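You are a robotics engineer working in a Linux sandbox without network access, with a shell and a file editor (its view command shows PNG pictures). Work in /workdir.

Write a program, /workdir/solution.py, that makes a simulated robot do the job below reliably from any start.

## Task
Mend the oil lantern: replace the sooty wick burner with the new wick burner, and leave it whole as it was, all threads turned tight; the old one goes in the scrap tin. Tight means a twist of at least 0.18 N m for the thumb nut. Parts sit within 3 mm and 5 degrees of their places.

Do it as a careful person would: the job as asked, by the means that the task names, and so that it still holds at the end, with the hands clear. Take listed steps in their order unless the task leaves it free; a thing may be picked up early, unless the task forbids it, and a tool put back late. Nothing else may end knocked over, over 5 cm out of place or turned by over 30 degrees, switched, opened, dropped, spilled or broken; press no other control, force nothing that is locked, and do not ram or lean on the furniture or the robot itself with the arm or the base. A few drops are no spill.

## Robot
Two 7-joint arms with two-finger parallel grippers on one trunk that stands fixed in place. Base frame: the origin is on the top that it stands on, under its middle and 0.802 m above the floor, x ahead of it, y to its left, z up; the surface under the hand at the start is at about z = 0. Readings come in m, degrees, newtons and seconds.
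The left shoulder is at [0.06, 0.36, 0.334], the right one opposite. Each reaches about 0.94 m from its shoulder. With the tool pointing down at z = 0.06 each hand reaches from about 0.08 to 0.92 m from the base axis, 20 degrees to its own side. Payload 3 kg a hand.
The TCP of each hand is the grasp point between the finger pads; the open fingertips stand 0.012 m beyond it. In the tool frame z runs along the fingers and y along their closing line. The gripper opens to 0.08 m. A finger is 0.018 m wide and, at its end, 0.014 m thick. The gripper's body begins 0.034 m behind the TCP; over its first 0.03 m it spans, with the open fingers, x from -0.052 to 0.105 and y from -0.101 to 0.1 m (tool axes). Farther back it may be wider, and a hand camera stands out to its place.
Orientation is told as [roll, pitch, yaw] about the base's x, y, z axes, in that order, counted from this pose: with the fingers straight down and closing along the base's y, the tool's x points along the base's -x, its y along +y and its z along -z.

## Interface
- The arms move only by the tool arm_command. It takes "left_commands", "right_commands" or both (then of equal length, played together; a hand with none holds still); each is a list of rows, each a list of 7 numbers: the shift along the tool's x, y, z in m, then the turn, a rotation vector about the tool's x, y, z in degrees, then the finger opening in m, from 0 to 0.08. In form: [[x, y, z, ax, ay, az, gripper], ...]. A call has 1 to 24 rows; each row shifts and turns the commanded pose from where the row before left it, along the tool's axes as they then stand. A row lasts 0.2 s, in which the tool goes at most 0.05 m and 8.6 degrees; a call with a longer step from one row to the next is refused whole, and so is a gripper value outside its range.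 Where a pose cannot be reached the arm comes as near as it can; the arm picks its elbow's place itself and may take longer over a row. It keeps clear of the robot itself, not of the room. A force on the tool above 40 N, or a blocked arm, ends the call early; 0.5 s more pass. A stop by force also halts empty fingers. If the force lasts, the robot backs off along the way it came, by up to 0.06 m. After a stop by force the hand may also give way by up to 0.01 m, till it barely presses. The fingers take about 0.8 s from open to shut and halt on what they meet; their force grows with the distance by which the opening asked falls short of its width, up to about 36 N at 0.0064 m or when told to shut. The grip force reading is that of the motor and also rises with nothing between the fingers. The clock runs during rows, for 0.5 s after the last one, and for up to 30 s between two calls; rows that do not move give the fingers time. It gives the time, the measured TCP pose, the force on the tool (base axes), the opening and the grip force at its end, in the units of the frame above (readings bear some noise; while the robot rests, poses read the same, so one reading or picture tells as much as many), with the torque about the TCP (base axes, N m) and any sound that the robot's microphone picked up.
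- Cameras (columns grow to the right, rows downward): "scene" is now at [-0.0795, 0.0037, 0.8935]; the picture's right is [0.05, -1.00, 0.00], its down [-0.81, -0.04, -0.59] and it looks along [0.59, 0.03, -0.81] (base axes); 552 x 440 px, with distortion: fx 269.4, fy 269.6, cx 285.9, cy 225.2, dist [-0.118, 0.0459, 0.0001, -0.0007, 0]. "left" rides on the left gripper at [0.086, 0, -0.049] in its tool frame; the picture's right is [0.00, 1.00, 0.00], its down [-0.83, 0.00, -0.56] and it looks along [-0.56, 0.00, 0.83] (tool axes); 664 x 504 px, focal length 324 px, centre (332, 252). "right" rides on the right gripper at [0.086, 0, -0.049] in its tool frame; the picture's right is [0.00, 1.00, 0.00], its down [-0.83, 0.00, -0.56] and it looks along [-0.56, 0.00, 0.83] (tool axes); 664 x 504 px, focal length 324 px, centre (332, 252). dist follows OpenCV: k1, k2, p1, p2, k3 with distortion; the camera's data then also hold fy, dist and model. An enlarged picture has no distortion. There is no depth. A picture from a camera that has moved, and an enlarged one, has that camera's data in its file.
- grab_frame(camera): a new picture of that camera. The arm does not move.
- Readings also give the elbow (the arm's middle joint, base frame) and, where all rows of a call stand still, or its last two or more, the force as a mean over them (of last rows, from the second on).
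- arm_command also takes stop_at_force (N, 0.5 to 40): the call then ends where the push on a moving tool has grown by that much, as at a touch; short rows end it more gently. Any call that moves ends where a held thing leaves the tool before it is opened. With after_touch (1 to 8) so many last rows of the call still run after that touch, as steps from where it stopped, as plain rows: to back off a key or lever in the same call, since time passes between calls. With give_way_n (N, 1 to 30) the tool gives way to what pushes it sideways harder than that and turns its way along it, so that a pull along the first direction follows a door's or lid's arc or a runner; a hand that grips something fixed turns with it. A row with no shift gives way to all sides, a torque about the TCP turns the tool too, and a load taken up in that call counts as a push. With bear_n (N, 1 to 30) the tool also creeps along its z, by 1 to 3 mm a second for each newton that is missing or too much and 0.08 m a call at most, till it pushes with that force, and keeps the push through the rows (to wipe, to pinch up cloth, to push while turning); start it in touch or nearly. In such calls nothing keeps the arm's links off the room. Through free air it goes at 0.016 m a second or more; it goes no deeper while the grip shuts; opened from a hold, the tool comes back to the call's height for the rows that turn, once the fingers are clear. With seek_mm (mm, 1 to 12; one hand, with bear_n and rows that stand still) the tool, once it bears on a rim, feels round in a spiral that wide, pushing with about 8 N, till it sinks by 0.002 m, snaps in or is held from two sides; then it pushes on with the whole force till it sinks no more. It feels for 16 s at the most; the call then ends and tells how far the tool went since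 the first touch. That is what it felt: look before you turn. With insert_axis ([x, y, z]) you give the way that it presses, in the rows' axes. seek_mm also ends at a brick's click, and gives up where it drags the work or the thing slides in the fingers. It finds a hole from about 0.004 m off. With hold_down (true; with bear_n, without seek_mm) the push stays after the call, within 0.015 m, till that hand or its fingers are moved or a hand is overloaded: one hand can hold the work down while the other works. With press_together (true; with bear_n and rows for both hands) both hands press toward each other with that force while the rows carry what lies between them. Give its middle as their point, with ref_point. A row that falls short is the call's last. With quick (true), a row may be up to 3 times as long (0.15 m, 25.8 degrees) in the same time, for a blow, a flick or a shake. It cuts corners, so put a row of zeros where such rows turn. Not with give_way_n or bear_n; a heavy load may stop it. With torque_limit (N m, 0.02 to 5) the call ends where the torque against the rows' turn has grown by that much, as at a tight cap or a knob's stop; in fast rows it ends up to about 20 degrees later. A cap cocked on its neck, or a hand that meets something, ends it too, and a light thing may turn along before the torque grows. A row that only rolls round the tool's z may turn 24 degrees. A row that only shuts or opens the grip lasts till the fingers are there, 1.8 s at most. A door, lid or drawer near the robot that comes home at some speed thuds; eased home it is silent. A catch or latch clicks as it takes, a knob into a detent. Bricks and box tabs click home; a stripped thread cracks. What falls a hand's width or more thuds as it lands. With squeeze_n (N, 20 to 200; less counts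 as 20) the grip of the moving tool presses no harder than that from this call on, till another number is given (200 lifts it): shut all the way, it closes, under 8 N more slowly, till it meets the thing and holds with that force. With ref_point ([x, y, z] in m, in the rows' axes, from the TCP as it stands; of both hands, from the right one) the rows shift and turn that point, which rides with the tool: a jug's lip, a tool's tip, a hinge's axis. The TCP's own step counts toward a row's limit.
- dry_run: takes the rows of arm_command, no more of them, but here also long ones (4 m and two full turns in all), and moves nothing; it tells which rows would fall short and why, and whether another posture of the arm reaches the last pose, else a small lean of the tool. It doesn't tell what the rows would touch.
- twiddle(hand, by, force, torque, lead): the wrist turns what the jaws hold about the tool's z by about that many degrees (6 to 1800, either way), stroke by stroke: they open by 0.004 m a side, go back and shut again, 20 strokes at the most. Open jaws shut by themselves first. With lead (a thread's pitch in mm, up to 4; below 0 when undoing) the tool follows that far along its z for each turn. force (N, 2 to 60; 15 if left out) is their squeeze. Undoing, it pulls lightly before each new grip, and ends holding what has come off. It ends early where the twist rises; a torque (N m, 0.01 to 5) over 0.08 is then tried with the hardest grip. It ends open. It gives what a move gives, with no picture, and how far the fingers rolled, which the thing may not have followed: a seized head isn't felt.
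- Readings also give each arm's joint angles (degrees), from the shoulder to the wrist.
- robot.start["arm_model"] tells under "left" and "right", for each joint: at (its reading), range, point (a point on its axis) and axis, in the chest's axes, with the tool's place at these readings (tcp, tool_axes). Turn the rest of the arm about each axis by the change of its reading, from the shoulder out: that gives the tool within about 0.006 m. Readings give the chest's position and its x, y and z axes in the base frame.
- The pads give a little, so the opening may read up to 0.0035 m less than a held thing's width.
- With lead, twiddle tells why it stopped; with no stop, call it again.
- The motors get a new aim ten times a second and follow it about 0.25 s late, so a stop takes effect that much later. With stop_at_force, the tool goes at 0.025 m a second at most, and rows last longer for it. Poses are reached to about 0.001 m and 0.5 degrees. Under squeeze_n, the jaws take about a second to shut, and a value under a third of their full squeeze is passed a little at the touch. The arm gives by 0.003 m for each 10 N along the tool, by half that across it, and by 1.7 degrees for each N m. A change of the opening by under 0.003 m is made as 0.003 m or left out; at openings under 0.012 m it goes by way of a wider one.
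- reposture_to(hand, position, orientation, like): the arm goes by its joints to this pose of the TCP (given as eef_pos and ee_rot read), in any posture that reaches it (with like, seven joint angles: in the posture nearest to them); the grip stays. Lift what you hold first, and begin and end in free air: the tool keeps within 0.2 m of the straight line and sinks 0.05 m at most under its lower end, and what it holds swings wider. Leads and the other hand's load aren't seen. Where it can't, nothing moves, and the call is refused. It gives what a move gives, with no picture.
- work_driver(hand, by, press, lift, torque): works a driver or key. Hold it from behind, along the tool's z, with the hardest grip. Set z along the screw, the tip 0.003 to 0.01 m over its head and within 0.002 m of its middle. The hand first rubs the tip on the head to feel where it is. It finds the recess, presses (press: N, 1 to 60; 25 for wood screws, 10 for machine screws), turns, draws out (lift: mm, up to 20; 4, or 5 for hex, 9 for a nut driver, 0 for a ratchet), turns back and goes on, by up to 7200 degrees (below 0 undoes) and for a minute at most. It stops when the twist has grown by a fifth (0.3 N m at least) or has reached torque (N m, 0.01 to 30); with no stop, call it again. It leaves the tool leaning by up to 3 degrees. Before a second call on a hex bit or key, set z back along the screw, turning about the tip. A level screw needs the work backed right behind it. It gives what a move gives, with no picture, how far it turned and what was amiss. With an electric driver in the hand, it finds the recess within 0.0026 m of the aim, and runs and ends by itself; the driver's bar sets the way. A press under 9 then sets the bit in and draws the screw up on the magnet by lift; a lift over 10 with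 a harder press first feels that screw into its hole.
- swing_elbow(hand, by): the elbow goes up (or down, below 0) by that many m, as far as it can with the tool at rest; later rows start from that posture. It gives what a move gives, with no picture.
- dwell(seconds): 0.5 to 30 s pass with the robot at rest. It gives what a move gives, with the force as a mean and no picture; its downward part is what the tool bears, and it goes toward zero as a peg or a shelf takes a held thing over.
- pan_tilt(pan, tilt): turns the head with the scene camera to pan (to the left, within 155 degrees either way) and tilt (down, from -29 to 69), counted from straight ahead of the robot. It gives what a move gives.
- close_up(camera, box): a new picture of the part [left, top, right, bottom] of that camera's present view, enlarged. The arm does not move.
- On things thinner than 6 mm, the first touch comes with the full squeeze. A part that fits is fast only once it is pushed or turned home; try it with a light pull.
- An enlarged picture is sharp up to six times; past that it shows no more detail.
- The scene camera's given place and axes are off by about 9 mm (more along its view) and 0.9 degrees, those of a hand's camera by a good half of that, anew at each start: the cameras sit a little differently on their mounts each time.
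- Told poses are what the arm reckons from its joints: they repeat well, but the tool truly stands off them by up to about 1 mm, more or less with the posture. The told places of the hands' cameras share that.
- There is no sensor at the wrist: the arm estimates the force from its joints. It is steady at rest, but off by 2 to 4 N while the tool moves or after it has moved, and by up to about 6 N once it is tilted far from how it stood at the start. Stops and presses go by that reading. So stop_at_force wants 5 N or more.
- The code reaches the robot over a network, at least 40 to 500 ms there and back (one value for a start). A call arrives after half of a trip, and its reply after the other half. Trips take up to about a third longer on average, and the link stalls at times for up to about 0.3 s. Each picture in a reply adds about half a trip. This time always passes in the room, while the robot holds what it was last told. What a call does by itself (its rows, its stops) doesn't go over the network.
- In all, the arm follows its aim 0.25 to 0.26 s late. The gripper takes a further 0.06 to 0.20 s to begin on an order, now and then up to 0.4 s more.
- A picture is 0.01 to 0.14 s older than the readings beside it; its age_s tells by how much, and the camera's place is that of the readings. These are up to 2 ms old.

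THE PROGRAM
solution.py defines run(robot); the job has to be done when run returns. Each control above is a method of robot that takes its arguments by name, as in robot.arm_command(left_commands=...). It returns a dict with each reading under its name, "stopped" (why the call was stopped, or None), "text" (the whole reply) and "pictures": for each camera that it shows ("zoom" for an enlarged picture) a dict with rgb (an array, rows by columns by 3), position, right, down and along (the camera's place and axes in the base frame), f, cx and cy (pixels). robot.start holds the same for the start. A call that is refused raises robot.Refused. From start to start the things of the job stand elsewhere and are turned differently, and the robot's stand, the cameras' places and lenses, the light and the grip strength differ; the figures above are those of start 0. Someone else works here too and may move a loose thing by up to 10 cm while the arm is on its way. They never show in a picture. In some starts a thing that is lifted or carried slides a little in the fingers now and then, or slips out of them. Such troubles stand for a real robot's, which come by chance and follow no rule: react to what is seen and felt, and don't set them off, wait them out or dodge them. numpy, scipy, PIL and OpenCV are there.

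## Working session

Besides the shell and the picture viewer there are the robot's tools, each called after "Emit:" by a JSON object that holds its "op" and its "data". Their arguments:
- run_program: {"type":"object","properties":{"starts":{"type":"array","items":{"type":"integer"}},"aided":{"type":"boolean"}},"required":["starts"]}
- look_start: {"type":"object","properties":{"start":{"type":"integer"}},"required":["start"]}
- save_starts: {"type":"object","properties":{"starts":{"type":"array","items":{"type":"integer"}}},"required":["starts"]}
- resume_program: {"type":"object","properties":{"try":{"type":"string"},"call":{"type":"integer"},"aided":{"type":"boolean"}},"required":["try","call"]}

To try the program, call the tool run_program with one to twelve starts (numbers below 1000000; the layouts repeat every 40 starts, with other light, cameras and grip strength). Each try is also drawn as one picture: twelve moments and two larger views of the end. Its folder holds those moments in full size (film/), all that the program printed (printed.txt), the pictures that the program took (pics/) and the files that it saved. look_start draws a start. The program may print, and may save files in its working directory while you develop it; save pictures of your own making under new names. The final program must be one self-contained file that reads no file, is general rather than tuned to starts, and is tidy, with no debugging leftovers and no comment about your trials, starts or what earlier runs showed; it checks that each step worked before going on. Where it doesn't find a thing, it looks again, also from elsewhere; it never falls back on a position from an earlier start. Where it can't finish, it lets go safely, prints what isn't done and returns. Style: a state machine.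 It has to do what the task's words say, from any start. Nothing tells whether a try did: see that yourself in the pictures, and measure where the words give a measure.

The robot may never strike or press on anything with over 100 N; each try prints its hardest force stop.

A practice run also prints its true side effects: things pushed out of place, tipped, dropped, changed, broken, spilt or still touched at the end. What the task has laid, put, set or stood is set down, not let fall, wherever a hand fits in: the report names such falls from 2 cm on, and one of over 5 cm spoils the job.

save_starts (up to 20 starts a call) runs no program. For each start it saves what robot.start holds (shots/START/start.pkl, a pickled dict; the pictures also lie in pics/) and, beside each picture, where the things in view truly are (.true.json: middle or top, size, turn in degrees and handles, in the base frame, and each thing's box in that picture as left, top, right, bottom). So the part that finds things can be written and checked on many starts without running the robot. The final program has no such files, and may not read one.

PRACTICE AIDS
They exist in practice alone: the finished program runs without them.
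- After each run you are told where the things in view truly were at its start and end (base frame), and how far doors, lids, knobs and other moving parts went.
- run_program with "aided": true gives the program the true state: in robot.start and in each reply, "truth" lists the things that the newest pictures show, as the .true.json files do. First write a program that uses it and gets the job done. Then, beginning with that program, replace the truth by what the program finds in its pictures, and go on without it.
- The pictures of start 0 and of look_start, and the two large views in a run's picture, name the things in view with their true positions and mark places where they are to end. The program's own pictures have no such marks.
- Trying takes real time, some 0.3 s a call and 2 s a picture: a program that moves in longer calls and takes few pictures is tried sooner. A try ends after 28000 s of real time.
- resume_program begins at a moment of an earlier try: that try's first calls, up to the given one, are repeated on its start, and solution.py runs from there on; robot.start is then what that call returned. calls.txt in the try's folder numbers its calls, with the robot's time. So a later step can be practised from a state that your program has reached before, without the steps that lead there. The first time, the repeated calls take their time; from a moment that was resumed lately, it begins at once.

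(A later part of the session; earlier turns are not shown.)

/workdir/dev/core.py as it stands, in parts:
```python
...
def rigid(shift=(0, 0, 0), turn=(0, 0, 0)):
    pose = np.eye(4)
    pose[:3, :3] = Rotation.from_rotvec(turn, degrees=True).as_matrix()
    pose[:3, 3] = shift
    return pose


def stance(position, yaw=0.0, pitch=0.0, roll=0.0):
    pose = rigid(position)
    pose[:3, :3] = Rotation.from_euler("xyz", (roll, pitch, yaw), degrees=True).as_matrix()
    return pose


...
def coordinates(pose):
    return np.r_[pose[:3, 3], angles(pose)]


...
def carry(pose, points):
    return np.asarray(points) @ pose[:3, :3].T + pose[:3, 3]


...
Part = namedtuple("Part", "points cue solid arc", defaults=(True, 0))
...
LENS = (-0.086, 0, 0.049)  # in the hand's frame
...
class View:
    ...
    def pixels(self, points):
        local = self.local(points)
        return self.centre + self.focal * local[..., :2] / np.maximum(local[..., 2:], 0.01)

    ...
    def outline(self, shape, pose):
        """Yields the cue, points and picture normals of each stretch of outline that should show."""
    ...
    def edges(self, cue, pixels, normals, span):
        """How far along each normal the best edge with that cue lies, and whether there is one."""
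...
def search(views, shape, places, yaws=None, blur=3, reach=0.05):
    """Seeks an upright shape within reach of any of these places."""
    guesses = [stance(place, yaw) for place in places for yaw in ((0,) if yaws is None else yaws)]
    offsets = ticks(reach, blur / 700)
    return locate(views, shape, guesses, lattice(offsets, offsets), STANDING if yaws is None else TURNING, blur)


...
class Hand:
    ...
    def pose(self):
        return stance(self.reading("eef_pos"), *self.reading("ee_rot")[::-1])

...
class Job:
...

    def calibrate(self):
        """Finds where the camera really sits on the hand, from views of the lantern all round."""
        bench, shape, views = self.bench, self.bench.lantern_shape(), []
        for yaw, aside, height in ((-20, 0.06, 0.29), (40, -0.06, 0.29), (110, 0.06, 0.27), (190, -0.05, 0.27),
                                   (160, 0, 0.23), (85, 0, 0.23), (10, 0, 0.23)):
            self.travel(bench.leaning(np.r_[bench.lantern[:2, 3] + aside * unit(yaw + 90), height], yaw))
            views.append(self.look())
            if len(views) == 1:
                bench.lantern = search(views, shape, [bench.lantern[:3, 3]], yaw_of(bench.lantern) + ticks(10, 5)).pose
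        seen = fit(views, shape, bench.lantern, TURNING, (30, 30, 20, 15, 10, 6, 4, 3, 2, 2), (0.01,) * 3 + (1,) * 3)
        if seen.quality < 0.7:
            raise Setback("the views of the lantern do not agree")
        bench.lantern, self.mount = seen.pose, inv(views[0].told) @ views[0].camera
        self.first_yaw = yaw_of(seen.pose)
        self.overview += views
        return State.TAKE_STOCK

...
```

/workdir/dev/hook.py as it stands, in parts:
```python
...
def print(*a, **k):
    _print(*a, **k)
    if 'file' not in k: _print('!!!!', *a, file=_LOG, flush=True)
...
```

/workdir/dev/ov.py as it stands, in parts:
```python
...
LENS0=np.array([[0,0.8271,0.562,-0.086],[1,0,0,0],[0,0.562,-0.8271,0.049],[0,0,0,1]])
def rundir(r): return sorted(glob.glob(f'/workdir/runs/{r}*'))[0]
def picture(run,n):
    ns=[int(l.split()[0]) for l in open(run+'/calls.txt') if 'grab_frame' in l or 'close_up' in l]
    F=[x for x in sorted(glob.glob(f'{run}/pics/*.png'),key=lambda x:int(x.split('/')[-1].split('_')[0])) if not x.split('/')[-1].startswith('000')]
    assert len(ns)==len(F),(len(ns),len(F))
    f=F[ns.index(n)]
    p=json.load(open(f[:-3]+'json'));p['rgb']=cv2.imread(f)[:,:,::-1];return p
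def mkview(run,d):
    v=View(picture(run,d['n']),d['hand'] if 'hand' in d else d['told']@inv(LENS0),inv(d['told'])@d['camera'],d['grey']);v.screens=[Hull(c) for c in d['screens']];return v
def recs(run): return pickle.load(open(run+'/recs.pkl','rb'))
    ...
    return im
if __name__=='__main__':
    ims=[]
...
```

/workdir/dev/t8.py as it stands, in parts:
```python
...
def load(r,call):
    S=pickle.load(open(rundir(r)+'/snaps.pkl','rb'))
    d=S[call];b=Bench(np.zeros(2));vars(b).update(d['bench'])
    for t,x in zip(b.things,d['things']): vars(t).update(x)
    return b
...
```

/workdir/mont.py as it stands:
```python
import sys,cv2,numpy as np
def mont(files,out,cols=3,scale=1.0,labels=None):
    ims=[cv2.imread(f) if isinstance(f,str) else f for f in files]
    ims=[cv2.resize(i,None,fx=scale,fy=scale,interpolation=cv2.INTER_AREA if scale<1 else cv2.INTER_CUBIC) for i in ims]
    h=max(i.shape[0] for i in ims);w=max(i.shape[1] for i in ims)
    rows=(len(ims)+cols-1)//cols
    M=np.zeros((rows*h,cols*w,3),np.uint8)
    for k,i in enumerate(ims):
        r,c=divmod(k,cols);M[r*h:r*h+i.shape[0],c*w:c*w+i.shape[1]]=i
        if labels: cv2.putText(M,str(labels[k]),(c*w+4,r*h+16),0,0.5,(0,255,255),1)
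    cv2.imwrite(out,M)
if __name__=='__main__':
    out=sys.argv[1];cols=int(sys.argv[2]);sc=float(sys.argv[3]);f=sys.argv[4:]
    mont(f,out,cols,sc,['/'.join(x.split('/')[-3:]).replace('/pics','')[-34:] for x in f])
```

```bash
cd /workdir/dev && sed -n 770,836p ../runs/068_start24015/log.txt | cut -c1-200 | head -30; python3 ov.py 2 0.75 068_start24015/159,160,108,109
```

```text
== FIT second thumb nut t=1026 call 566
#567 1029s r 14r (631.3,-156.9,231.9) y79.6 p-0.0 r0.0 e[ 0.9  0.3 -0.1] [-0.2  0.1  0.1] F[ 1.1 -1.  -0.5] Tz-0.01 w23.7/0 J0,17,20,112,-8,52,-55  
#568 1032s r 14r (539.4,-32.0,231.9) y152.4 p-0.0 r0.0 e[-0.2  0.2 -0.7] [-0.2  0.1 -0. ] F[ 0.3 -0.6 -1.4] Tz0.02 w23.7/0 J2,15,34,118,-11,50,-110  
#569 T L(581,-96,10 y108) new(581,-95,50 y-82) ch(581,-95,50 y99) hd(581,-95,151 y108) n(596,-146,155 y-173) n(539,-32,212 y-172) old(654,173,14 y45) tin(651,168,10 y90)
    [158] see_held.locate [569] (539.9,-30.4,211.8) y152.2 p0.1 r-0.1 q0.86 0.0s
    [159] see_held.locate [569] (539.8,-30.4,211.8) y152.2 p0.0 r-0.1 q0.87 0.2s
      grasp (1.8,0.0,-19.3) y0.0 p0.0 r-0.1
    [160] see_lantern.fit [569] (582.0,-95.3,10.0) y107.4 p0.0 r0.0 q0.68 0.1s
#570 1035s r 6r (568.1,-46.4,231.6) y152.4 p-0.0 r0.1 e[ 0.1  0.4 -0.1] [ 0.2  0.1 -0.1] F[ 0.  -1.1 -0.4] Tz0.08 w23.7/0 J1,17,33,114,-12,51,-113  
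#571 1038s r 12r (568.0,-46.4,196.5) y152.4 p-0.0 r0.1 e[-0.1 -0.3 -0.2] [ 0.2  0.1 -0.1] F[ 0.5 -0.4  0. ] Tz-0.09 w23.7/0 J2,21,32,116,-15,47,-111 stop8 
#572 1040s r 8r (568.1,-46.4,189.5) y152.4 p-0.0 r0.1 e[ 0.2 -0.1 -0.1] [ 0.2 -0.3  0.1] F[-0.1  0.  -0.2] Tz-0.09 w23.7/0 J2,22,31,116,-15,47,-111 stop8 
#573 1042s r 8r (568.1,-46.5,178.3) y152.5 p-0.2 r0.2 e[0.6 0.2 6.3] [ 0.1 -0.1  0. ] F[-0.9 -1.1  0.5] Tz-0.25 w23.7/0 J2,22,31,116,-15,47,-111 stop5 stopped in row 6 : the force on the tool changed 
#574 1043s r 5r (568.1,-46.5,178.6) y152.5 p-0.2 r0.2 e[0.5 0.2 6. ] [ 0.1 -0.1  0. ] F[-0.2 -0.6 -0.1] Tz-0.2 w23.7/0 J2,22,31,116,-15,47,-111 stop5 stopped in row 3 : the force on the tool changed b
#575 1045s r 6r (568.1,-46.5,188.5) y152.5 p-0.2 r0.2 e[-0. -0.  0.] [ 0.1 -0.1  0. ] F[ 0.5 -0.9 -1.7] Tz-0.19 w23.7/0 J2,22,31,116,-15,47,-111  
#576 1047s r 5r (568.3,-46.9,189.5) y153.2 p0.0 r0.1 e[-0.4  0.4  0.2] [-0.1  0.1 -0.1] F[ 0.4 -0.2 -0.9] Tz-0.23 w23.7/0 J2,21,31,116,-15,46,-111 stop8 
#577 1048s r 8r (568.1,-46.7,178.4) y153.2 p0.1 r0.1 e[-0.1  0.1  6.2] [-0.1  0.  -0.1] F[ 0.3 -1.3  1.5] Tz-0.1 w23.7/0 J2,22,31,116,-16,46,-111 stop5 stopped in row 5 : the force on the tool changed
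#578 1050s r 5r (568.1,-46.7,178.6) y153.2 p0.1 r0.1 e[0.  0.1 6. ] [-0.1  0.  -0.1] F[ 0.5 -1.5  1.4] Tz-0.13 w23.7/0 J2,22,31,116,-16,46,-111 stop5 stopped in row 3 : the force on the tool changed b
#579 1052s r 6r (568.1,-46.7,188.5) y153.2 p0.1 r0.1 e[-0.1  0.  -0.3] [-0.1  0.  -0.1] F[ 0.  -1.3 -1.7] Tz-0.28 w23.7/0 J2,22,31,116,-15,46,-111  
#580 1053s r 5r (568.3,-45.8,189.5) y151.6 p-0.0 r0.1 e[ 0.2 -0.3 -0.1] [ 0.3  0.1 -0.1] F[ 0.6 -1.9 -2. ] Tz-0.11 w23.7/0 J2,22,31,116,-15,47,-110 stop8 
#581 1055s r 8r (568.4,-46.0,178.3) y151.8 p0.0 r0.1 e[ 0.4 -0.   6.6] [ 0.1  0.1 -0.1] F[ 0.3 -1.   0. ] Tz-0.1 w23.7/0 J2,22,31,116,-16,46,-110 stop5 stopped in row 5 : the force on the tool changed
#582 1056s r 5r (568.4,-46.0,178.5) y151.8 p0.0 r0.1 e[ 0.5 -0.   6.4] [ 0.1  0.1 -0.1] F[ 0.3 -1.   0. ] Tz-0.12 w23.7/0 J2,22,31,116,-16,46,-110 stop5 stopped in row 3 : the force on the tool change
#583 1058s r 6r (568.4,-46.0,188.5) y151.8 p0.0 r0.1 e[ 0.1 -0.  -0.5] [ 0.1  0.1 -0.1] F[ 0.3 -0.5 -1.1] Tz-0.31 w23.7/0 J2,22,31,116,-15,46,-110  
#584 1060s r 5r (567.4,-46.8,189.6) y152.4 p0.0 r0.1 e[0.2 0.1 0.3] [-0.  -0.   0.3] F[ 0.2 -1.1 -0.8] Tz-0.36 w23.7/0 J2,21,31,116,-15,47,-110 stop8 
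#585 1062s r 8r (567.5,-46.8,178.5) y152.4 p0.0 r0.2 e[0.1 0.1 6.2] [-0.  -0.   0.2] F[-0.1 -0.9  0.3] Tz-0.21 w23.7/0 J2,22,31,116,-16,47,-110 stop5 stopped in row 5 : the force on the tool changed b
#586 1063s r 5r (567.4,-46.8,178.7) y152.4 p0.0 r0.2 e[0.2 0.1 6. ] [-0.  -0.   0.2] F[ 0.  -0.8  0.5] Tz-0.2 w23.7/0 J2,22,31,116,-16,47,-110 stop5 stopped in row 3 : the force on the tool changed by
#587 1065s r 6r (567.5,-46.8,188.5) y152.4 p0.0 r0.2 e[ 0.   0.1 -0.8] [-0.  -0.   0.2] F[-0.2 -0.7 -0.8] Tz-0.25 w23.7/0 J2,22,31,116,-16,47,-110  
#588 1066s r 6r (569.0,-46.7,189.5) y153.2 p-0.0 r0.1 e[-0.6 -0.3  0. ] [-0.3  0.   0.3] F[ 0.4 -1.3 -1.8] Tz-0.11 w23.7/0 J2,22,31,116,-15,47,-111 stop8 
#589 1068s r 8r (568.7,-46.9,178.3) y153.1 p-0.0 r0.3 e[0.1 0.3 6.4] [-0.2  0.   0.1] F[ 0.  -1.3 -0.2] Tz-0.03 w23.7/0 J2,22,31,116,-16,47,-111 stop5 stopped in row 5 : the force on the tool changed 
#590 1069s r 5r (568.6,-46.9,178.7) y153.1 p-0.0 r0.3 e[0.3 0.4 6. ] [-0.2  0.   0.1] F[ 0.  -1.3  0. ] Tz-0.01 w23.7/0 J2,22,31,116,-16,47,-111 stop5 stopped in row 3 : the force on the tool changed 
#591 1071s r 6r (568.7,-46.9,188.5) y153.1 p-0.0 r0.3 e[ 0.2  0.6 -0.3] [-0.2  0.   0.1] F[ 1.4 -0.4 -1.2] Tz-0.17 w23.7/0 J2,22,31,116,-16,47,-111  
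```

View /workdir/v/m1.png

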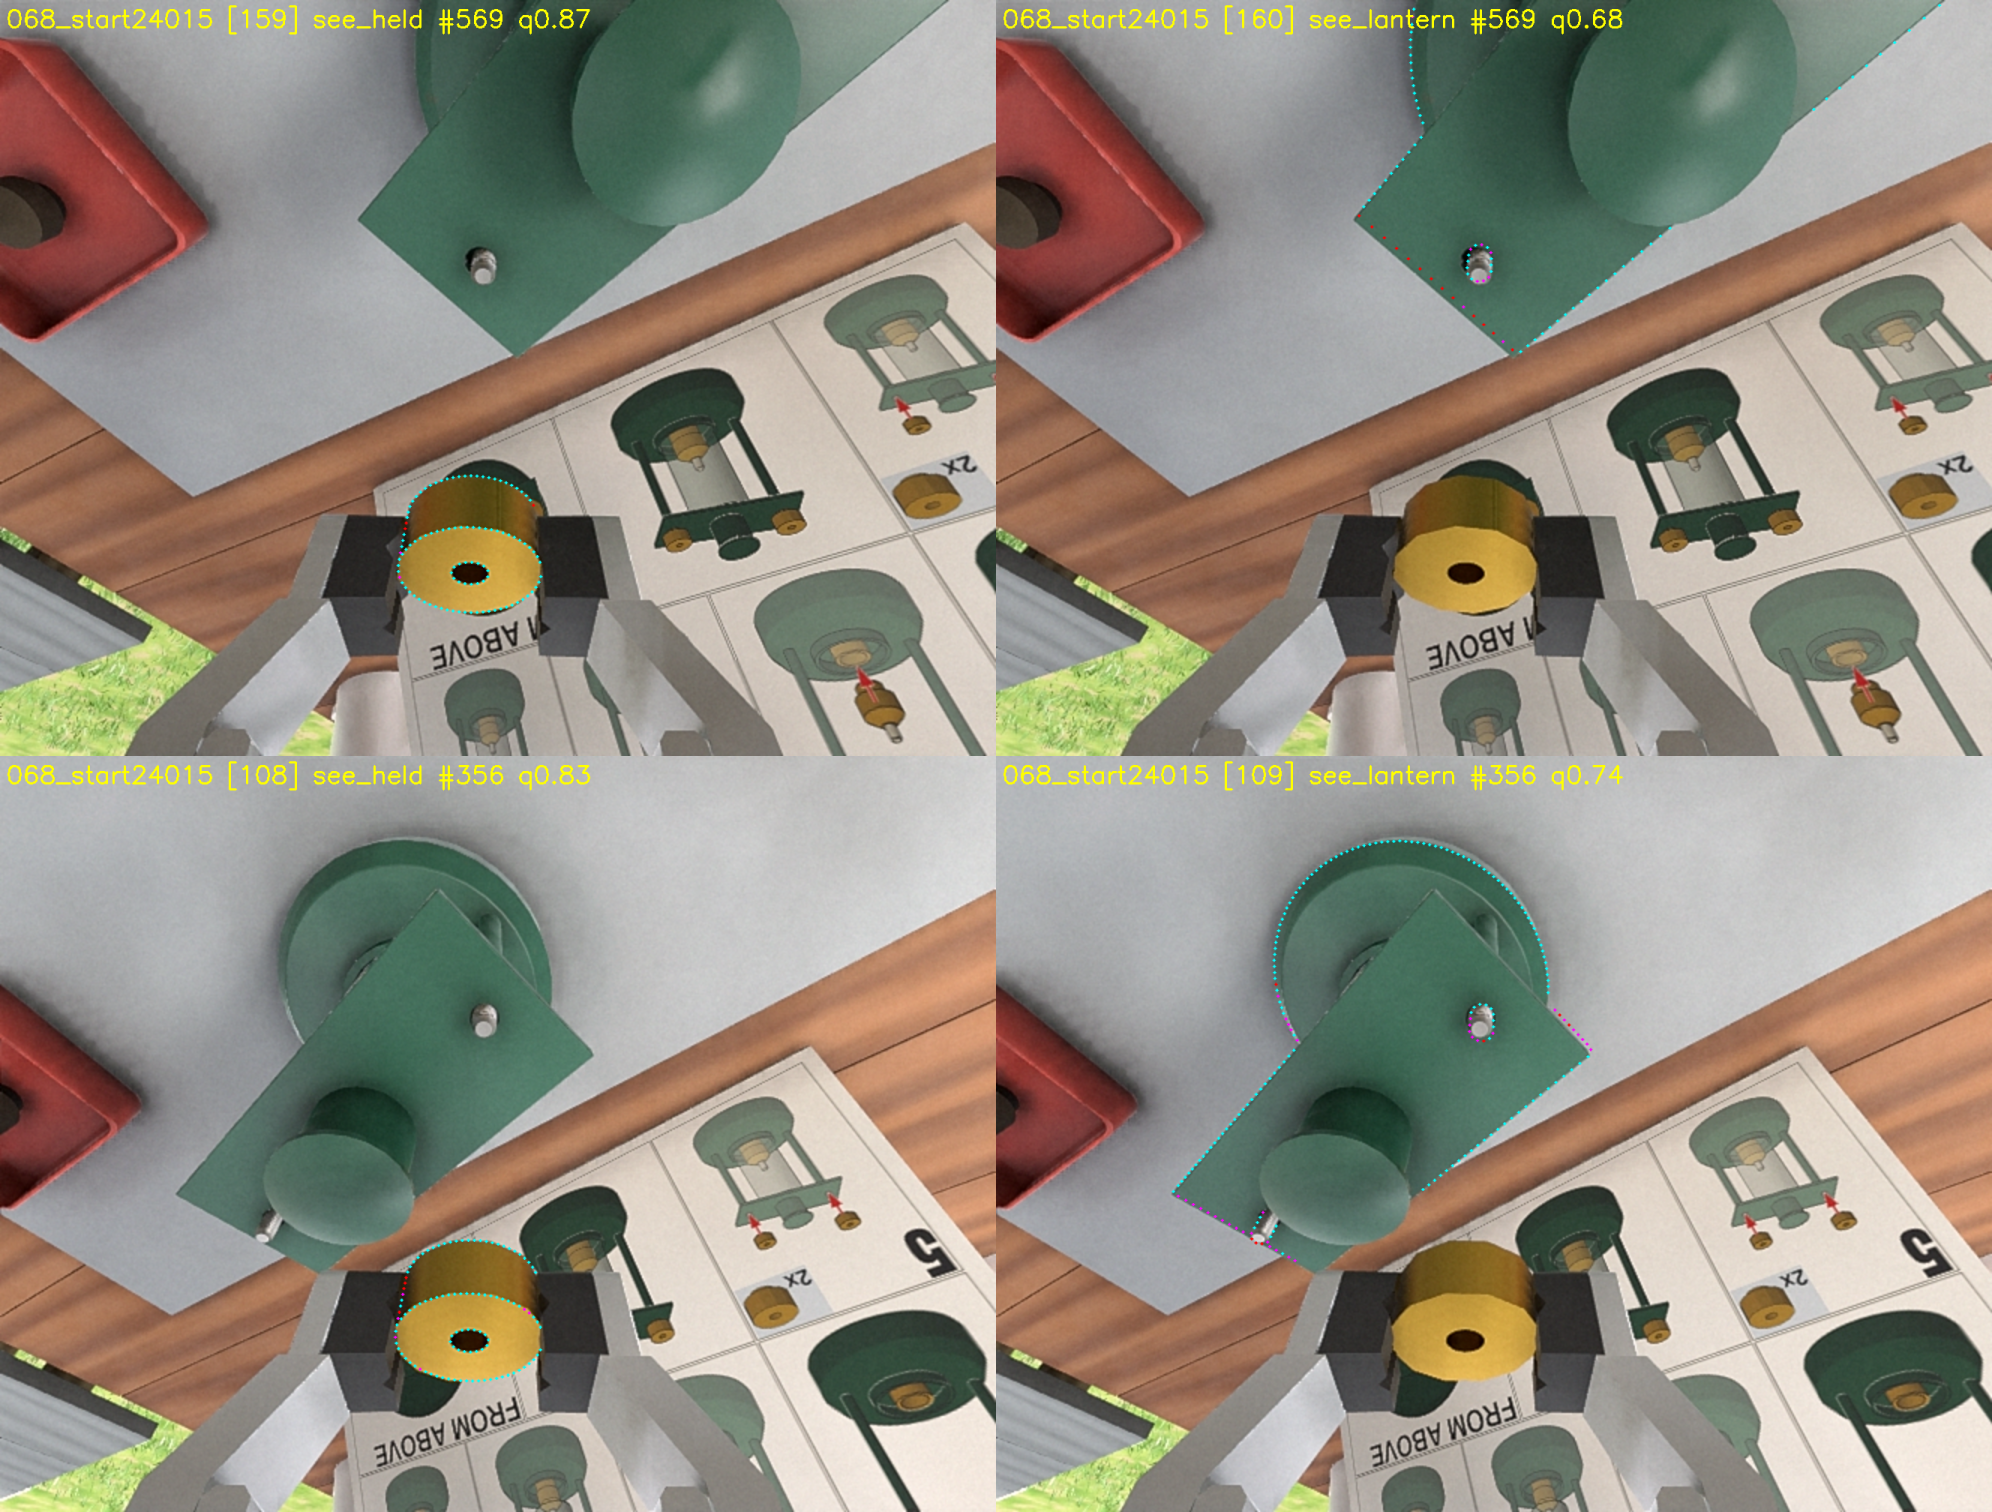

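```bash
cd /workdir/dev && cat > t43.py <<'EOF'
import glob,re,sys,numpy as np
rows=[]
for f in sorted(glob.glob('/workdir/runs/04[56]*/log.txt')+glob.glob('/workdir/runs/05[014]*/log.txt')+glob.glob('/workdir/runs/06[68]*/log.txt')):
    L=open(f).read().split('\n')
    P=[tuple(map(float,m.groups())) for l in L if 'see_lantern' in l or 'calibrate.fit' in l for m in [re.search(r'\(([-0-9.]+),([-0-9.]+),10.0\) y([-0-9.]+)',l)] if m]
    if len(P)<5: continue
    P=np.array(P);rows.append((np.hypot(*(P[-1,:2]-P[0,:2])),(P[-1,2]-P[0,2]+90)%180-90,f.split('/')[-2]))
rows.sort(reverse=True)
print(len(rows),'median',np.median([r[0] for r in rows]))
for r in rows[:14]: print('%.1f mm  %.1f deg %s'%r)
EOF
python3 t43.py
cat > t44.py <<'EOF'
from ov import *
from scipy.optimize import least_squares
def study(r):
    run=rundir(r);R=recs(run);rec=[x for x in R if x['who']=='calibrate' and x['name']=='fit'][-1]
    views=[mkview(run,d) for d in rec['views']];shape=[Part(*p) for p in rec['shape']];pose=rec['pose']
    obs=[]
    for v in views:
        for cue,X,N in v.outline(shape,pose):
            f=v.pixels(carry(pose,X));o,s=v.edges(cue,f,N,2)
            obs.append((v,X[s],N[s],(f+o[:,None]*N)[s]))
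    def res(p):
        out=[]
        for v,X,N,px in obs:
            cam=v.camera@rigid(p[0:3]/1000,p[3:6]);P=rigid((p[6]/1000,p[7]/1000,p[9]/1000))@pose@rigid((0,0,0),(0,0,p[8]))
            l=(carry(P,X)-cam[:3,3])@cam[:3,:3];u=l[:,:2]/l[:,2:]
            q=v.centre+v.focal*(1+p[10]/100)*u*(1+p[11]/100*(u**2).sum(1,keepdims=True))
            out.append(((q-px)*N).sum(1)+p[12])
        return np.concatenate(out)
    print(r,'f',views[0].focal)
    for name,free in (('base',[]),('z',[9]),('f',[10]),('edge',[12]),('f+k+edge',[10,11,12])):
        idx=list(range(9))+free
        def g(x):
            p=np.zeros(13);p[idx]=x;return res(p)
        s=least_squares(g,np.zeros(len(idx)),loss='cauchy',f_scale=0.5)
        p=np.zeros(13);p[idx]=s.x
        d=LENS0[:3,:3]@p[:3]
        print(f'  {name:9s} cost {s.cost:.1f} n{len(s.fun)} dcam(hand) {np.round(d,2)} rot {np.round(p[3:6],2)} lant {np.round(p[6:10],2)} f% {p[10]:.2f} k {p[11]:.2f} edge {p[12]:.2f}')
for r in sys.argv[1:]: study(r)
EOF
python3 t44.py 068_start24015 068_start21012 066_start125 066_start126 054_start111
```

```text
70 median 4.813506479234282
68.0 mm  -14.6 deg 045_start68
57.1 mm  -14.1 deg 045_start64
22.3 mm  6.5 deg 068_start24015
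15.9 mm  -2.6 deg 046_start73
14.2 mm  -9.0 deg 066_start125
11.6 mm  -4.4 deg 046_start76
11.4 mm  5.3 deg 045_start59
10.4 mm  8.2 deg 045_start69
9.9 mm  -1.9 deg 050_start92
9.6 mm  5.0 deg 050_start87
9.3 mm  -2.7 deg 045_start62
9.1 mm  1.4 deg 054_start113
9.0 mm  1.0 deg 050_start90
8.5 mm  -2.9 deg 046_start79
068_start24015 f 323.6
  base      cost 128.8 n2075 dcam(hand) [ 0.   -0.02 -0.01] rot [-0.  0. -0.] lant [0.01 0.01 0.   0.  ] f% 0.00 k 0.00 edge 0.00
  z         cost 128.8 n2075 dcam(hand) [-0.01 -0.   -1.66] rot [-0.  0. -0.] lant [ 0.01  0.01  0.   -1.65] f% 0.00 k 0.00 edge 0.00
  f         cost 128.8 n2075 dcam(hand) [-0.01 -0.02  0.05] rot [ 0.  0. -0.] lant [0.01 0.01 0.01 0.  ] f% 0.04 k 0.00 edge 0.00
  edge      cost 128.6 n2075 dcam(hand) [ 0.02 -0.02 -0.03] rot [-0.  0. -0.] lant [0.01 0.01 0.   0.  ] f% 0.00 k 0.00 edge -0.03
  f+k+edge  cost 128.5 n2075 dcam(hand) [-0.02 -0.02  0.05] rot [ 0.    0.01 -0.01] lant [0.02 0.01 0.01 0.  ] f% 0.07 k -0.05 edge -0.03
068_start21012 f 323.6
  base      cost 123.5 n2012 dcam(hand) [-0.02 -0.01 -0.01] rot [-0.01  0.   -0.  ] lant [ 0.   -0.    0.01  0.  ] f% 0.00 k 0.00 edge 0.00
  z         cost 121.9 n2012 dcam(hand) [ 0.12 -0.05 14.86] rot [-0.02  0.01  0.  ] lant [-0.01  0.01  0.   14.9 ] f% 0.00 k 0.00 edge 0.00
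  f         cost 123.4 n2012 dcam(hand) [ 0.01 -0.01 -0.1 ] rot [-0.02  0.   -0.  ] lant [ 0. -0.  0.  0.] f% -0.05 k 0.00 edge 0.00
  edge      cost 119.4 n2012 dcam(hand) [-0.1  -0.03  0.08] rot [-0.01  0.01 -0.01] lant [ 0.01 -0.01  0.01  0.  ] f% 0.00 k 0.00 edge 0.12
  f+k+edge  cost 119.0 n2012 dcam(hand) [-0.01 -0.03 -0.16] rot [-0.03  0.01 -0.01] lant [ 0.01 -0.01  0.01  0.  ] f% -0.12 k -0.10 edge 0.13
066_start125 f 323.6
  base      cost 159.8 n2019 dcam(hand) [ 0.01  0.02 -0.01] rot [ 0. -0.  0.] lant [-0.   -0.   -0.01  0.  ] f% 0.00 k 0.00 edge 0.00
  z         cost 159.7 n2019 dcam(hand) [0.03 0.05 3.3 ] rot [-0.   -0.01  0.  ] lant [-0.    0.   -0.01  3.31] f% 0.00 k 0.00 edge 0.00
  f         cost 159.2 n2019 dcam(hand) [ 0.12  0.01 -0.37] rot [-0.04 -0.    0.01] lant [-0.01  0.01 -0.02  0.  ] f% -0.23 k 0.00 edge 0.00
  edge      cost 159.1 n2019 dcam(hand) [ 0.04  0.02 -0.08] rot [ 0.   -0.01  0.  ] lant [-0.01  0.01 -0.01  0.  ] f% 0.00 k 0.00 edge -0.06
  f+k+edge  cost 158.4 n2019 dcam(hand) [ 0.13  0.05 -0.27] rot [-0.01 -0.01  0.02] lant [-0.03  0.01 -0.03  0.  ] f% -0.22 k 0.28 edge -0.06
066_start126 f 323.6
  base      cost 114.5 n2018 dcam(hand) [-0.02 -0.01 -0.01] rot [-0.  0.  0.] lant [-0.01 -0.01  0.01  0.  ] f% 0.00 k 0.00 edge 0.00
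  z         cost 113.6 n2018 dcam(hand) [-0.01  0.03 13.55] rot [-0.01 -0.02  0.02] lant [-0.   -0.02 -0.01 13.55] f% 0.00 k 0.00 edge 0.00
  f         cost 114.1 n2018 dcam(hand) [ 0.09 -0.01 -0.28] rot [-0.03  0.    0.  ] lant [-0. -0.  0.  0.] f% -0.16 k 0.00 edge 0.00
  edge      cost 114.4 n2018 dcam(hand) [-0.   -0.01 -0.03] rot [-0.  0.  0.] lant [-0.01 -0.01  0.01  0.  ] f% 0.00 k 0.00 edge -0.02
  f+k+edge  cost 114.1 n2018 dcam(hand) [ 0.05 -0.01 -0.23] rot [-0.03  0.    0.  ] lant [-0. -0.  0.  0.] f% -0.10 k -0.10 edge -0.01
054_start111 f 323.6
  base      cost 96.6 n2086 dcam(hand) [-0. -0. -0.] rot [-0.  0.  0.] lant [ 0. -0.  0.  0.] f% 0.00 k 0.00 edge 0.00
  z         cost 95.9 n2086 dcam(hand) [ -0.07   0.   -10.78] rot [ 0.01 -0.01  0.  ] lant [  0.01  -0.02  -0.   -10.79] f% 0.00 k 0.00 edge 0.00
  f         cost 96.5 n2086 dcam(hand) [ 0.02 -0.   -0.07] rot [-0.01  0.    0.  ] lant [ 0. -0. -0.  0.] f% -0.05 k 0.00 edge 0.00
  edge      cost 96.6 n2086 dcam(hand) [-0. -0.  0.] rot [-0.  0.  0.] lant [ 0. -0.  0.  0.] f% 0.00 k 0.00 edge 0.00
  f+k+edge  cost 96.5 n2086 dcam(hand) [ 0.01 -0.   -0.06] rot [-0.01  0.    0.  ] lant [ 0. -0.  0.  0.] f% -0.03 k -0.05 edge 0.01
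```

```bash
cd /workdir/dev && cat > t45.py <<'EOF'
from ov import *
import re
def table(r):
    run=rundir(r);L=open(run+'/log.txt').read().split('\n');out=[];last=None
    ns=[int(l.split()[0]) for l in open(run+'/calls.txt') if 'grab_frame' in l or 'close_up' in l]
    F=[x for x in sorted(glob.glob(f'{run}/pics/*.json'),key=lambda x:int(x.split('/')[-1].split('_')[0])) if not x.split('/')[-1].startswith('000') and 'true' not in x]
    for l in L:
        m=re.match(r'#(\d+) \d+s r \d+r \((.*?)\) y(\S+) p(\S+) r(\S+) e\[(.*?)\] \[(.*?)\].* J(\S+)',l)
        if m:
            p=np.array(m.group(2).split(','),float)+np.array(m.group(6).split(),float);a=np.array(m.group(3,4,5),float)+np.array(m.group(7).split(),float)
            last=stance(p/1000,*a);J=m.group(8)
        m=re.match(r'#(\d+) (T|pic)',l)
        if m and last is not None:
            n=int(m.group(1));d=json.load(open(F[ns.index(n)]))
            ax=np.column_stack([d[k] for k in('right','down','along')]);rot=Rotation.from_matrix(ax@(last@LENS0)[:3,:3].T).as_rotvec(degrees=True)
            out.append((n,coordinates(last),(np.array(d['position'])-carry(last,LENS))*1000,rot,J))
    return out
if __name__=='__main__':
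    prev=None
    for n,c,o,rot,J in table(sys.argv[1])[:int(sys.argv[2])]:
        if prev is not None and abs(c[3]-prev[3])<8 and norm(c[:3]-prev[:3])<.02 and n%5: continue
        prev=c;print(n,np.round(c[:3]*1000),np.round(c[3]),'off',np.round(o,1),'rot',np.round(rot,2),J)
EOF
python3 t45.py 068_start24015 125; cat ../runs/068_start24015/pics/001_right.json 2>/dev/null | head -30; ls ../runs/068_start24015/pics | head
```

```text
3 [ 470. -330.  419.] 0.0 off [-1.1 -0.2 -0.6] rot [-0.03  0.05 -0.01] 0,-27,3,133,1,74,3
5 [ 470. -330.  420.] 0.0 off [-1.1 -0.5 -0.7] rot [-0.03  0.04 -0.  ] 0,-27,3,133,1,74,3
7 [ 470. -149.  420.] 0.0 off [-0.8 -0.7 -0.8] rot [-0.03  0.04  0.01] 8,-19,17,125,6,73,22
9 [470.  30. 420.] 0.0 off [-1.  -0.1 -0.7] rot [-0.06  0.06 -0.02] 14,1,30,105,-0,75,44
11 [569. -50. 290.] -20.0 off [-0.7  0.4 -0.7] rot [-0.07  0.06 -0.02] 10,11,23,111,-5,58,55
13 [ 587. -148.  290.] 40.0 off [-0.8 -1.3 -0.7] rot [-0.02  0.06  0.01] -0,6,23,117,-3,57,-16
15 [ 493. -123.  270.] 110.0 off [ 1.3 -2.3 -0.7] rot [-0.06  0.07  0.02] 3,-5,25,134,3,51,-83
17 [540. -52. 270.] 190.0 off [ 2.6 -0.1 -0.8] rot [-0.01  0.04 -0.06] 6,8,28,119,-5,54,-154
19 [ 549. -102.  230.] 160.0 off [ 2.6 -0.9 -0.9] rot [-0.04  0.13 -0.  ] 5,9,23,125,-4,48,-129
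21 [ 549. -102.  230.] 85.0 off [ 0.9 -2.6 -0.8] rot [0.01 0.06 0.03] 10,8,18,125,-4,47,-55
23 [ 549. -102.  230.] 10.0 off [-1.  -1.  -0.6] rot [-0.02  0.05  0.06] 16,8,12,124,-3,47,20
26 [ 572. -152.  228.] 55.0 off [-0.2 -2.  -0.9] rot [-0.08  0.05  0.03] 9,8,13,125,-2,47,-32
29 [ 571. -152.  173.] 55.0 off [-0.1 -2.  -0.6] rot [ 0.01 -0.01  0.03] 10,14,13,126,-4,40,-30
35 [ 571. -152.  173.] 54.0 off [-0.2 -2.2 -0.8] rot [-0.01  0.08  0.06] 9,14,13,127,-5,40,-29
65 [ 576. -153.  175.] 58.0 off [ 0.1 -2.2 -0.9] rot [-0.05  0.09  0.12] 8,14,14,126,-5,41,-33
95 [ 584. -157.  178.] 64.0 off [ 0.2 -2.  -1. ] rot [-0.01  0.02  0.14] 7,15,15,124,-6,41,-39
127 [ 764. -124.   60.] 39.0 off [-0.5 -1.6 -0.8] rot [-0.02  0.07 -0.01] 13,55,8,75,-8,51,-16
130 [551. -60. 227.] 66.0 off [ 0.2 -2.1 -0.9] rot [-0.03  0.03 -0.03] 14,12,19,120,-5,49,-30
133 [551. -60. 173.] 66.0 off [ 0.1 -2.  -0.7] rot [-0.04  0.03 -0.01] 14,18,18,122,-8,42,-29
145 [552. -58. 173.] 65.0 off [-0.  -2.1 -1. ] rot [0.04 0.02 0.13] 14,18,18,121,-8,42,-28
175 [554. -51. 175.] 62.0 off [ 0.2 -2.3 -0.5] rot [-0.02  0.06  0.1 ] 15,19,18,120,-8,43,-25
205 [557. -44. 178.] 60.0 off [ 0.2 -2.2 -0.8] rot [0.   0.02 0.14] 16,19,17,118,-8,44,-22
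220 [560. -40. 178.] 57.0 off [-0.5 -1.8 -0.7] rot [ 0.05  0.04 -0.05] 18,20,16,118,-7,44,-20
231 [ 725. -284.   60.] 6.0 off [-1.  -0.7 -0.8] rot [ 0.01  0.04 -0.01] 6,42,1,98,-1,39,1
235 [570. -91. 228.] 12.0 off [-0.9 -0.8 -0.8] rot [-0.04  0.01  0.  ] 18,12,10,119,-2,49,17
246 [ 606. -445.   84.] -9.0 off [-1.2 -0.1 -1. ] rot [-0.05 -0.    0.  ] -3,25,-5,126,5,29,-3
250 [570. -90. 202.] 67.0 off [-0.1 -2.3 -0.8] rot [ 0.04  0.05 -0.04] 14,15,14,120,-5,46,-36
261 [ 564. -284.  144.] -1.0 off [-1.2 -0.2 -0.7] rot [-0.04  0.03  0.03] 4,11,4,136,-2,33,11
265 [571. -90. 204.] 67.0 off [-0.1 -2.3 -1. ] rot [-0.    0.05 -0.03] 11,15,17,120,-6,46,-35
272 [609. 130. 215.] 42.0 off [-0.8 -1.5 -0.7] rot [-0.02  0.02  0.04] 31,42,15,76,-11,64,5
279 [651. 168.  97.] 0.0 off [-0.8 -0.1 -1.1] rot [ 0.01  0.04 -0.03] 38,58,6,66,-7,48,44
282 [ 710. -200.  202.] -19.0 off [-0.7  0.5 -0.6] rot [-0.06  0.05 -0.02] 15,29,-1,98,1,54,32
285 [ 767. -218.   91.] -18.0 off [-1.2  0.1 -0.6] rot [-0.    0.06 -0.01] 12,47,-1,84,1,49,29
291 [587. -54. 216.] 67.0 off [-0.  -2.2 -0.8] rot [-0.03  0.03 -0.06] 14,19,17,113,-7,50,-32
299 [570. -92. 132.] 67.0 off [ 0.2 -1.8 -0.7] rot [ 0.02  0.04 -0.02] 13,22,15,122,-9,36,-33
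303 [ 505. -291.  203.] 9.0 off [-1.  -0.9 -0.9] rot [ 0.01 -0.    0.01] 3,-5,6,146,1,39,-0
306 [ 564. -283.  145.] 9.0 off [-1.  -0.8 -0.6] rot [-0.06  0.02  0.06] 3,11,6,136,-2,34,2
312 [593. -40. 282.] 66.0 off [-0.1 -2.4 -0.9] rot [ 0.01 -0.03  0.02] 14,16,18,106,-6,59,-32
327 [ 544. -435.  203.] -9.0 off [-1.2 -0.2 -0.9] rot [ 0.   -0.02 -0.01] -6,1,-2,138,0,40,-0
330 [ 604. -444.   84.] -9.0 off [-1.   0.  -0.9] rot [-0.07  0.04  0.04] -7,24,-2,127,2,29,-1
337 [607. -83. 219.] 12.0 off [-1.3 -0.6 -1. ] rot [-0.06 -0.01 -0.  ] 15,19,12,112,-6,50,19
344 [569. -91. 226.] 12.0 off [-1.  -0.5 -1.1] rot [-0.06  0.06 -0.04] 15,12,13,120,-4,48,18
347 [ 706. -143.  227.] 19.0 off [-1.1 -0.7 -0.8] rot [-0.04  0.06  0.01] 10,29,10,93,-6,58,3
350 [ 763. -123.   60.] 19.0 off [-1.  -1.3 -0.9] rot [-0.06  0.04  0.04] 13,55,8,75,-8,50,4
356 [ 556. -125.  231.] 147.0 off [ 2.7 -1.6 -0.9] rot [-0.02  0.08 -0.06] -7,9,32,125,-6,48,-118
397 [ 579. -142.  178.] 147.0 off [ 2.4 -1.8 -0.5] rot [-0.    0.08 -0.13] -6,17,29,123,-12,43,-116
405 [ 580. -144.  179.] 146.0 off [ 2.5 -1.7 -1.2] rot [ 0.01  0.1  -0.07] -5,17,28,124,-12,43,-115
445 [ 586. -145.  176.] 149.0 off [ 2.4 -1.8 -0.9] rot [ 0.03  0.09 -0.09] -4,17,27,123,-12,42,-119
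492 [ 592. -147.  172.] 132.0 off [ 2.  -1.7 -0.9] rot [0.04 0.06 0.  ] -2,18,24,122,-11,42,-102
495 [ 592. -147.  172.] 112.0 off [ 1.4 -2.2 -0.7] rot [0.01 0.03 0.03] 1,18,21,122,-10,42,-83
498 [ 592. -147.  172.] 92.0 off [ 0.7 -2.2 -0.6] rot [-0.05  0.01  0.  ] 4,18,18,122,-8,42,-64
501 [ 592. -147.  172.] 72.0 off [ 0.1 -2.2 -0.9] rot [ 0.02 -0.   -0.  ] 6,17,16,122,-7,42,-45
505 [ 592. -146.  171.] 152.0 off [ 2.3 -1.7 -0.7] rot [-0.02  0.05 -0.08] -5,19,27,122,-13,42,-121
510 [ 594. -147.  173.] 132.0 off [ 2.1 -1.6 -0.5] rot [-0.08  0.07 -0.04] -2,18,24,122,-11,42,-102
513 [ 594. -147.  172.] 112.0 off [ 1.6 -1.9 -0.8] rot [0.05 0.06 0.06] 1,18,21,122,-10,42,-83
516 [ 594. -147.  172.] 92.0 off [ 0.9 -2.2 -0.8] rot [-0.03  0.01  0.03] 4,18,18,122,-8,42,-64
519 [ 594. -147.  172.] 72.0 off [ 0.2 -2.1 -0.6] rot [0.03 0.08 0.04] 6,18,16,122,-7,42,-45
523 [ 594. -145.  171.] 152.0 off [ 2.4 -1.6 -0.4] rot [-0.03  0.12 -0.15] -5,19,27,121,-13,42,-121
528 [ 595. -147.  172.] 132.0 off [ 2.2 -1.6 -0.5] rot [-0.06  0.05  0.01] -2,19,24,121,-11,42,-103
531 [ 595. -147.  172.] 112.0 off [ 1.9 -2.3 -0.8] rot [-0.01  0.04  0.01] 1,18,22,121,-10,42,-84
534 [ 595. -147.  172.] 93.0 off [ 1.2 -2.1 -0.6] rot [-0.06  0.05  0.02] 4,18,19,121,-9,42,-65
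537 [ 595. -147.  172.] 72.0 off [ 0.2 -2.  -0.8] rot [-0.01  0.01  0.  ] 6,18,16,121,-7,42,-46
541 [ 595. -145.  170.] 152.0 off [ 2.5 -1.3 -0.8] rot [-0.04  0.08 -0.11] -5,20,27,121,-13,42,-121
546 [ 596. -146.  172.] 134.0 off [ 1.6 -2.1 -0.6] rot [-0.03 -0.   -0.08] -2,19,25,121,-12,42,-104
548 [ 596. -146.  172.] 124.0 off [ 1.5 -2.1 -0.8] rot [-0.07  0.08 -0.01] -1,19,23,121,-11,42,-95
550 [ 596. -145.  172.] 114.0 off [ 1.4 -2.3 -0.7] rot [-0.03 -0.01 -0.06] 0,18,22,121,-10,42,-86
552 [ 596. -144.  172.] 104.0 off [ 1.4 -2.5 -1. ] rot [-0.05  0.04 -0.03] 2,18,20,121,-10,42,-76
555 [ 596. -144.  170.] 152.0 off [ 2.5 -1.4 -0.9] rot [-0.03  0.1  -0.12] -5,20,27,121,-14,42,-120
559 [ 664. -289.  227.] 7.0 off [-1.2 -0.6 -0.8] rot [-0.07  0.03  0.05] 0,17,7,112,-2,51,2
562 [ 724. -282.   60.] 7.0 off [-1.  -0.4 -0.9] rot [-0.06  0.04 -0.04] 2,42,5,98,-5,39,3
569 [539. -32. 231.] 152.0 off [ 2.4 -1.3 -0.9] rot [-0.01  0.04 -0.05] 2,15,34,118,-11,50,-110
694 [ 756. -480.  227.] -99.0 off [ 1.   1.4 -0.9] rot [-0.05  0.06  0.  ] 3,34,-16,86,10,61,84
696 [ 686. -550.  228.] 10.0 off [-1.2 -0.7 -1.1] rot [-0.02 -0.01  0.  ] -16,24,-1,101,0,55,-28
698 [ 776. -584.  227.] 121.0 off [ 1.6 -2.  -0.9] rot [-0.05  0.06 -0.03] -28,44,16,70,-12,68,-132
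700 [ 687. -521.  227.] -14.0 off [-1.  -0.  -0.5] rot [ 0.02  0.06 -0.01] -11,23,-4,103,2,54,-1
703 [ 745. -537.   60.] -14.0 off [-1.2  0.3 -0.7] rot [-0.01 -0.04  0.03] -12,48,-3,87,4,45,-2
710 [540. -32. 231.] 153.0 off [ 2.5 -1.3 -0.3] rot [-0.01  0.02 -0.08] 4,14,31,118,-10,50,-112
770 [540. -31. 232.] 153.0 off [ 2.7 -1.3 -0.4] rot [-0.05  0.09  0.04] 4,15,32,118,-10,50,-112
838 [ 770. -484.  226.] -114.0 off [ 1.7  1.4 -0.5] rot [-0.05  0.08 -0.02] 5,38,-20,81,13,63,97
840 [ 685. -535.  227.] -4.0 off [-0.8 -0.2 -0.7] rot [ 0.02  0.03 -0.05] -12,23,-4,102,2,54,-12
842 [ 761. -583.  227.] 105.0 off [ 1.2 -2.4 -0.9] rot [ 0.01  0.03 -0.06] -26,40,12,76,-9,65,-118
844 [ 687. -523.  227.] -15.0 off [-1.   0.2 -0.8] rot [-0.06  0.02  0.04] -9,23,-6,103,3,54,-2
847 [ 745. -538.   60.] -14.0 off [-1.   0.3 -0.6] rot [-0.06  0.02 -0.03] -11,48,-4,87,5,45,-2
854 [540. -31. 233.] 152.0 off [ 2.3 -1.3 -1. ] rot [-0.04  0.07 -0.01] 5,14,30,118,-9,50,-112
983 [ 739. -479.  227.] -85.0 off [ 0.7  1.5 -0.7] rot [-0.01  0.02  0.05] 3,31,-15,91,10,59,69
985 [ 691. -564.  227.] 26.0 off [-0.8 -1.1 -0.7] rot [ 0.03  0.05 -0.07] -18,26,-0,99,0,56,-44
987 [ 788. -581.  228.] 135.0 off [ 2.2 -1.5 -0.7] rot [-0.02 -0.    0.  ] -27,47,17,65,-13,70,-147
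990 [ 687. -522.  227.] -14.0 off [-1.1 -0.  -0.9] rot [ 0.01  0.05 -0.02] -9,23,-6,103,3,54,-2
000_left.json
000_left.png
000_right.json
000_right.png
000_scene.json
000_scene.png
004_right.json
004_right.png
006_right.json
006_right.png
```

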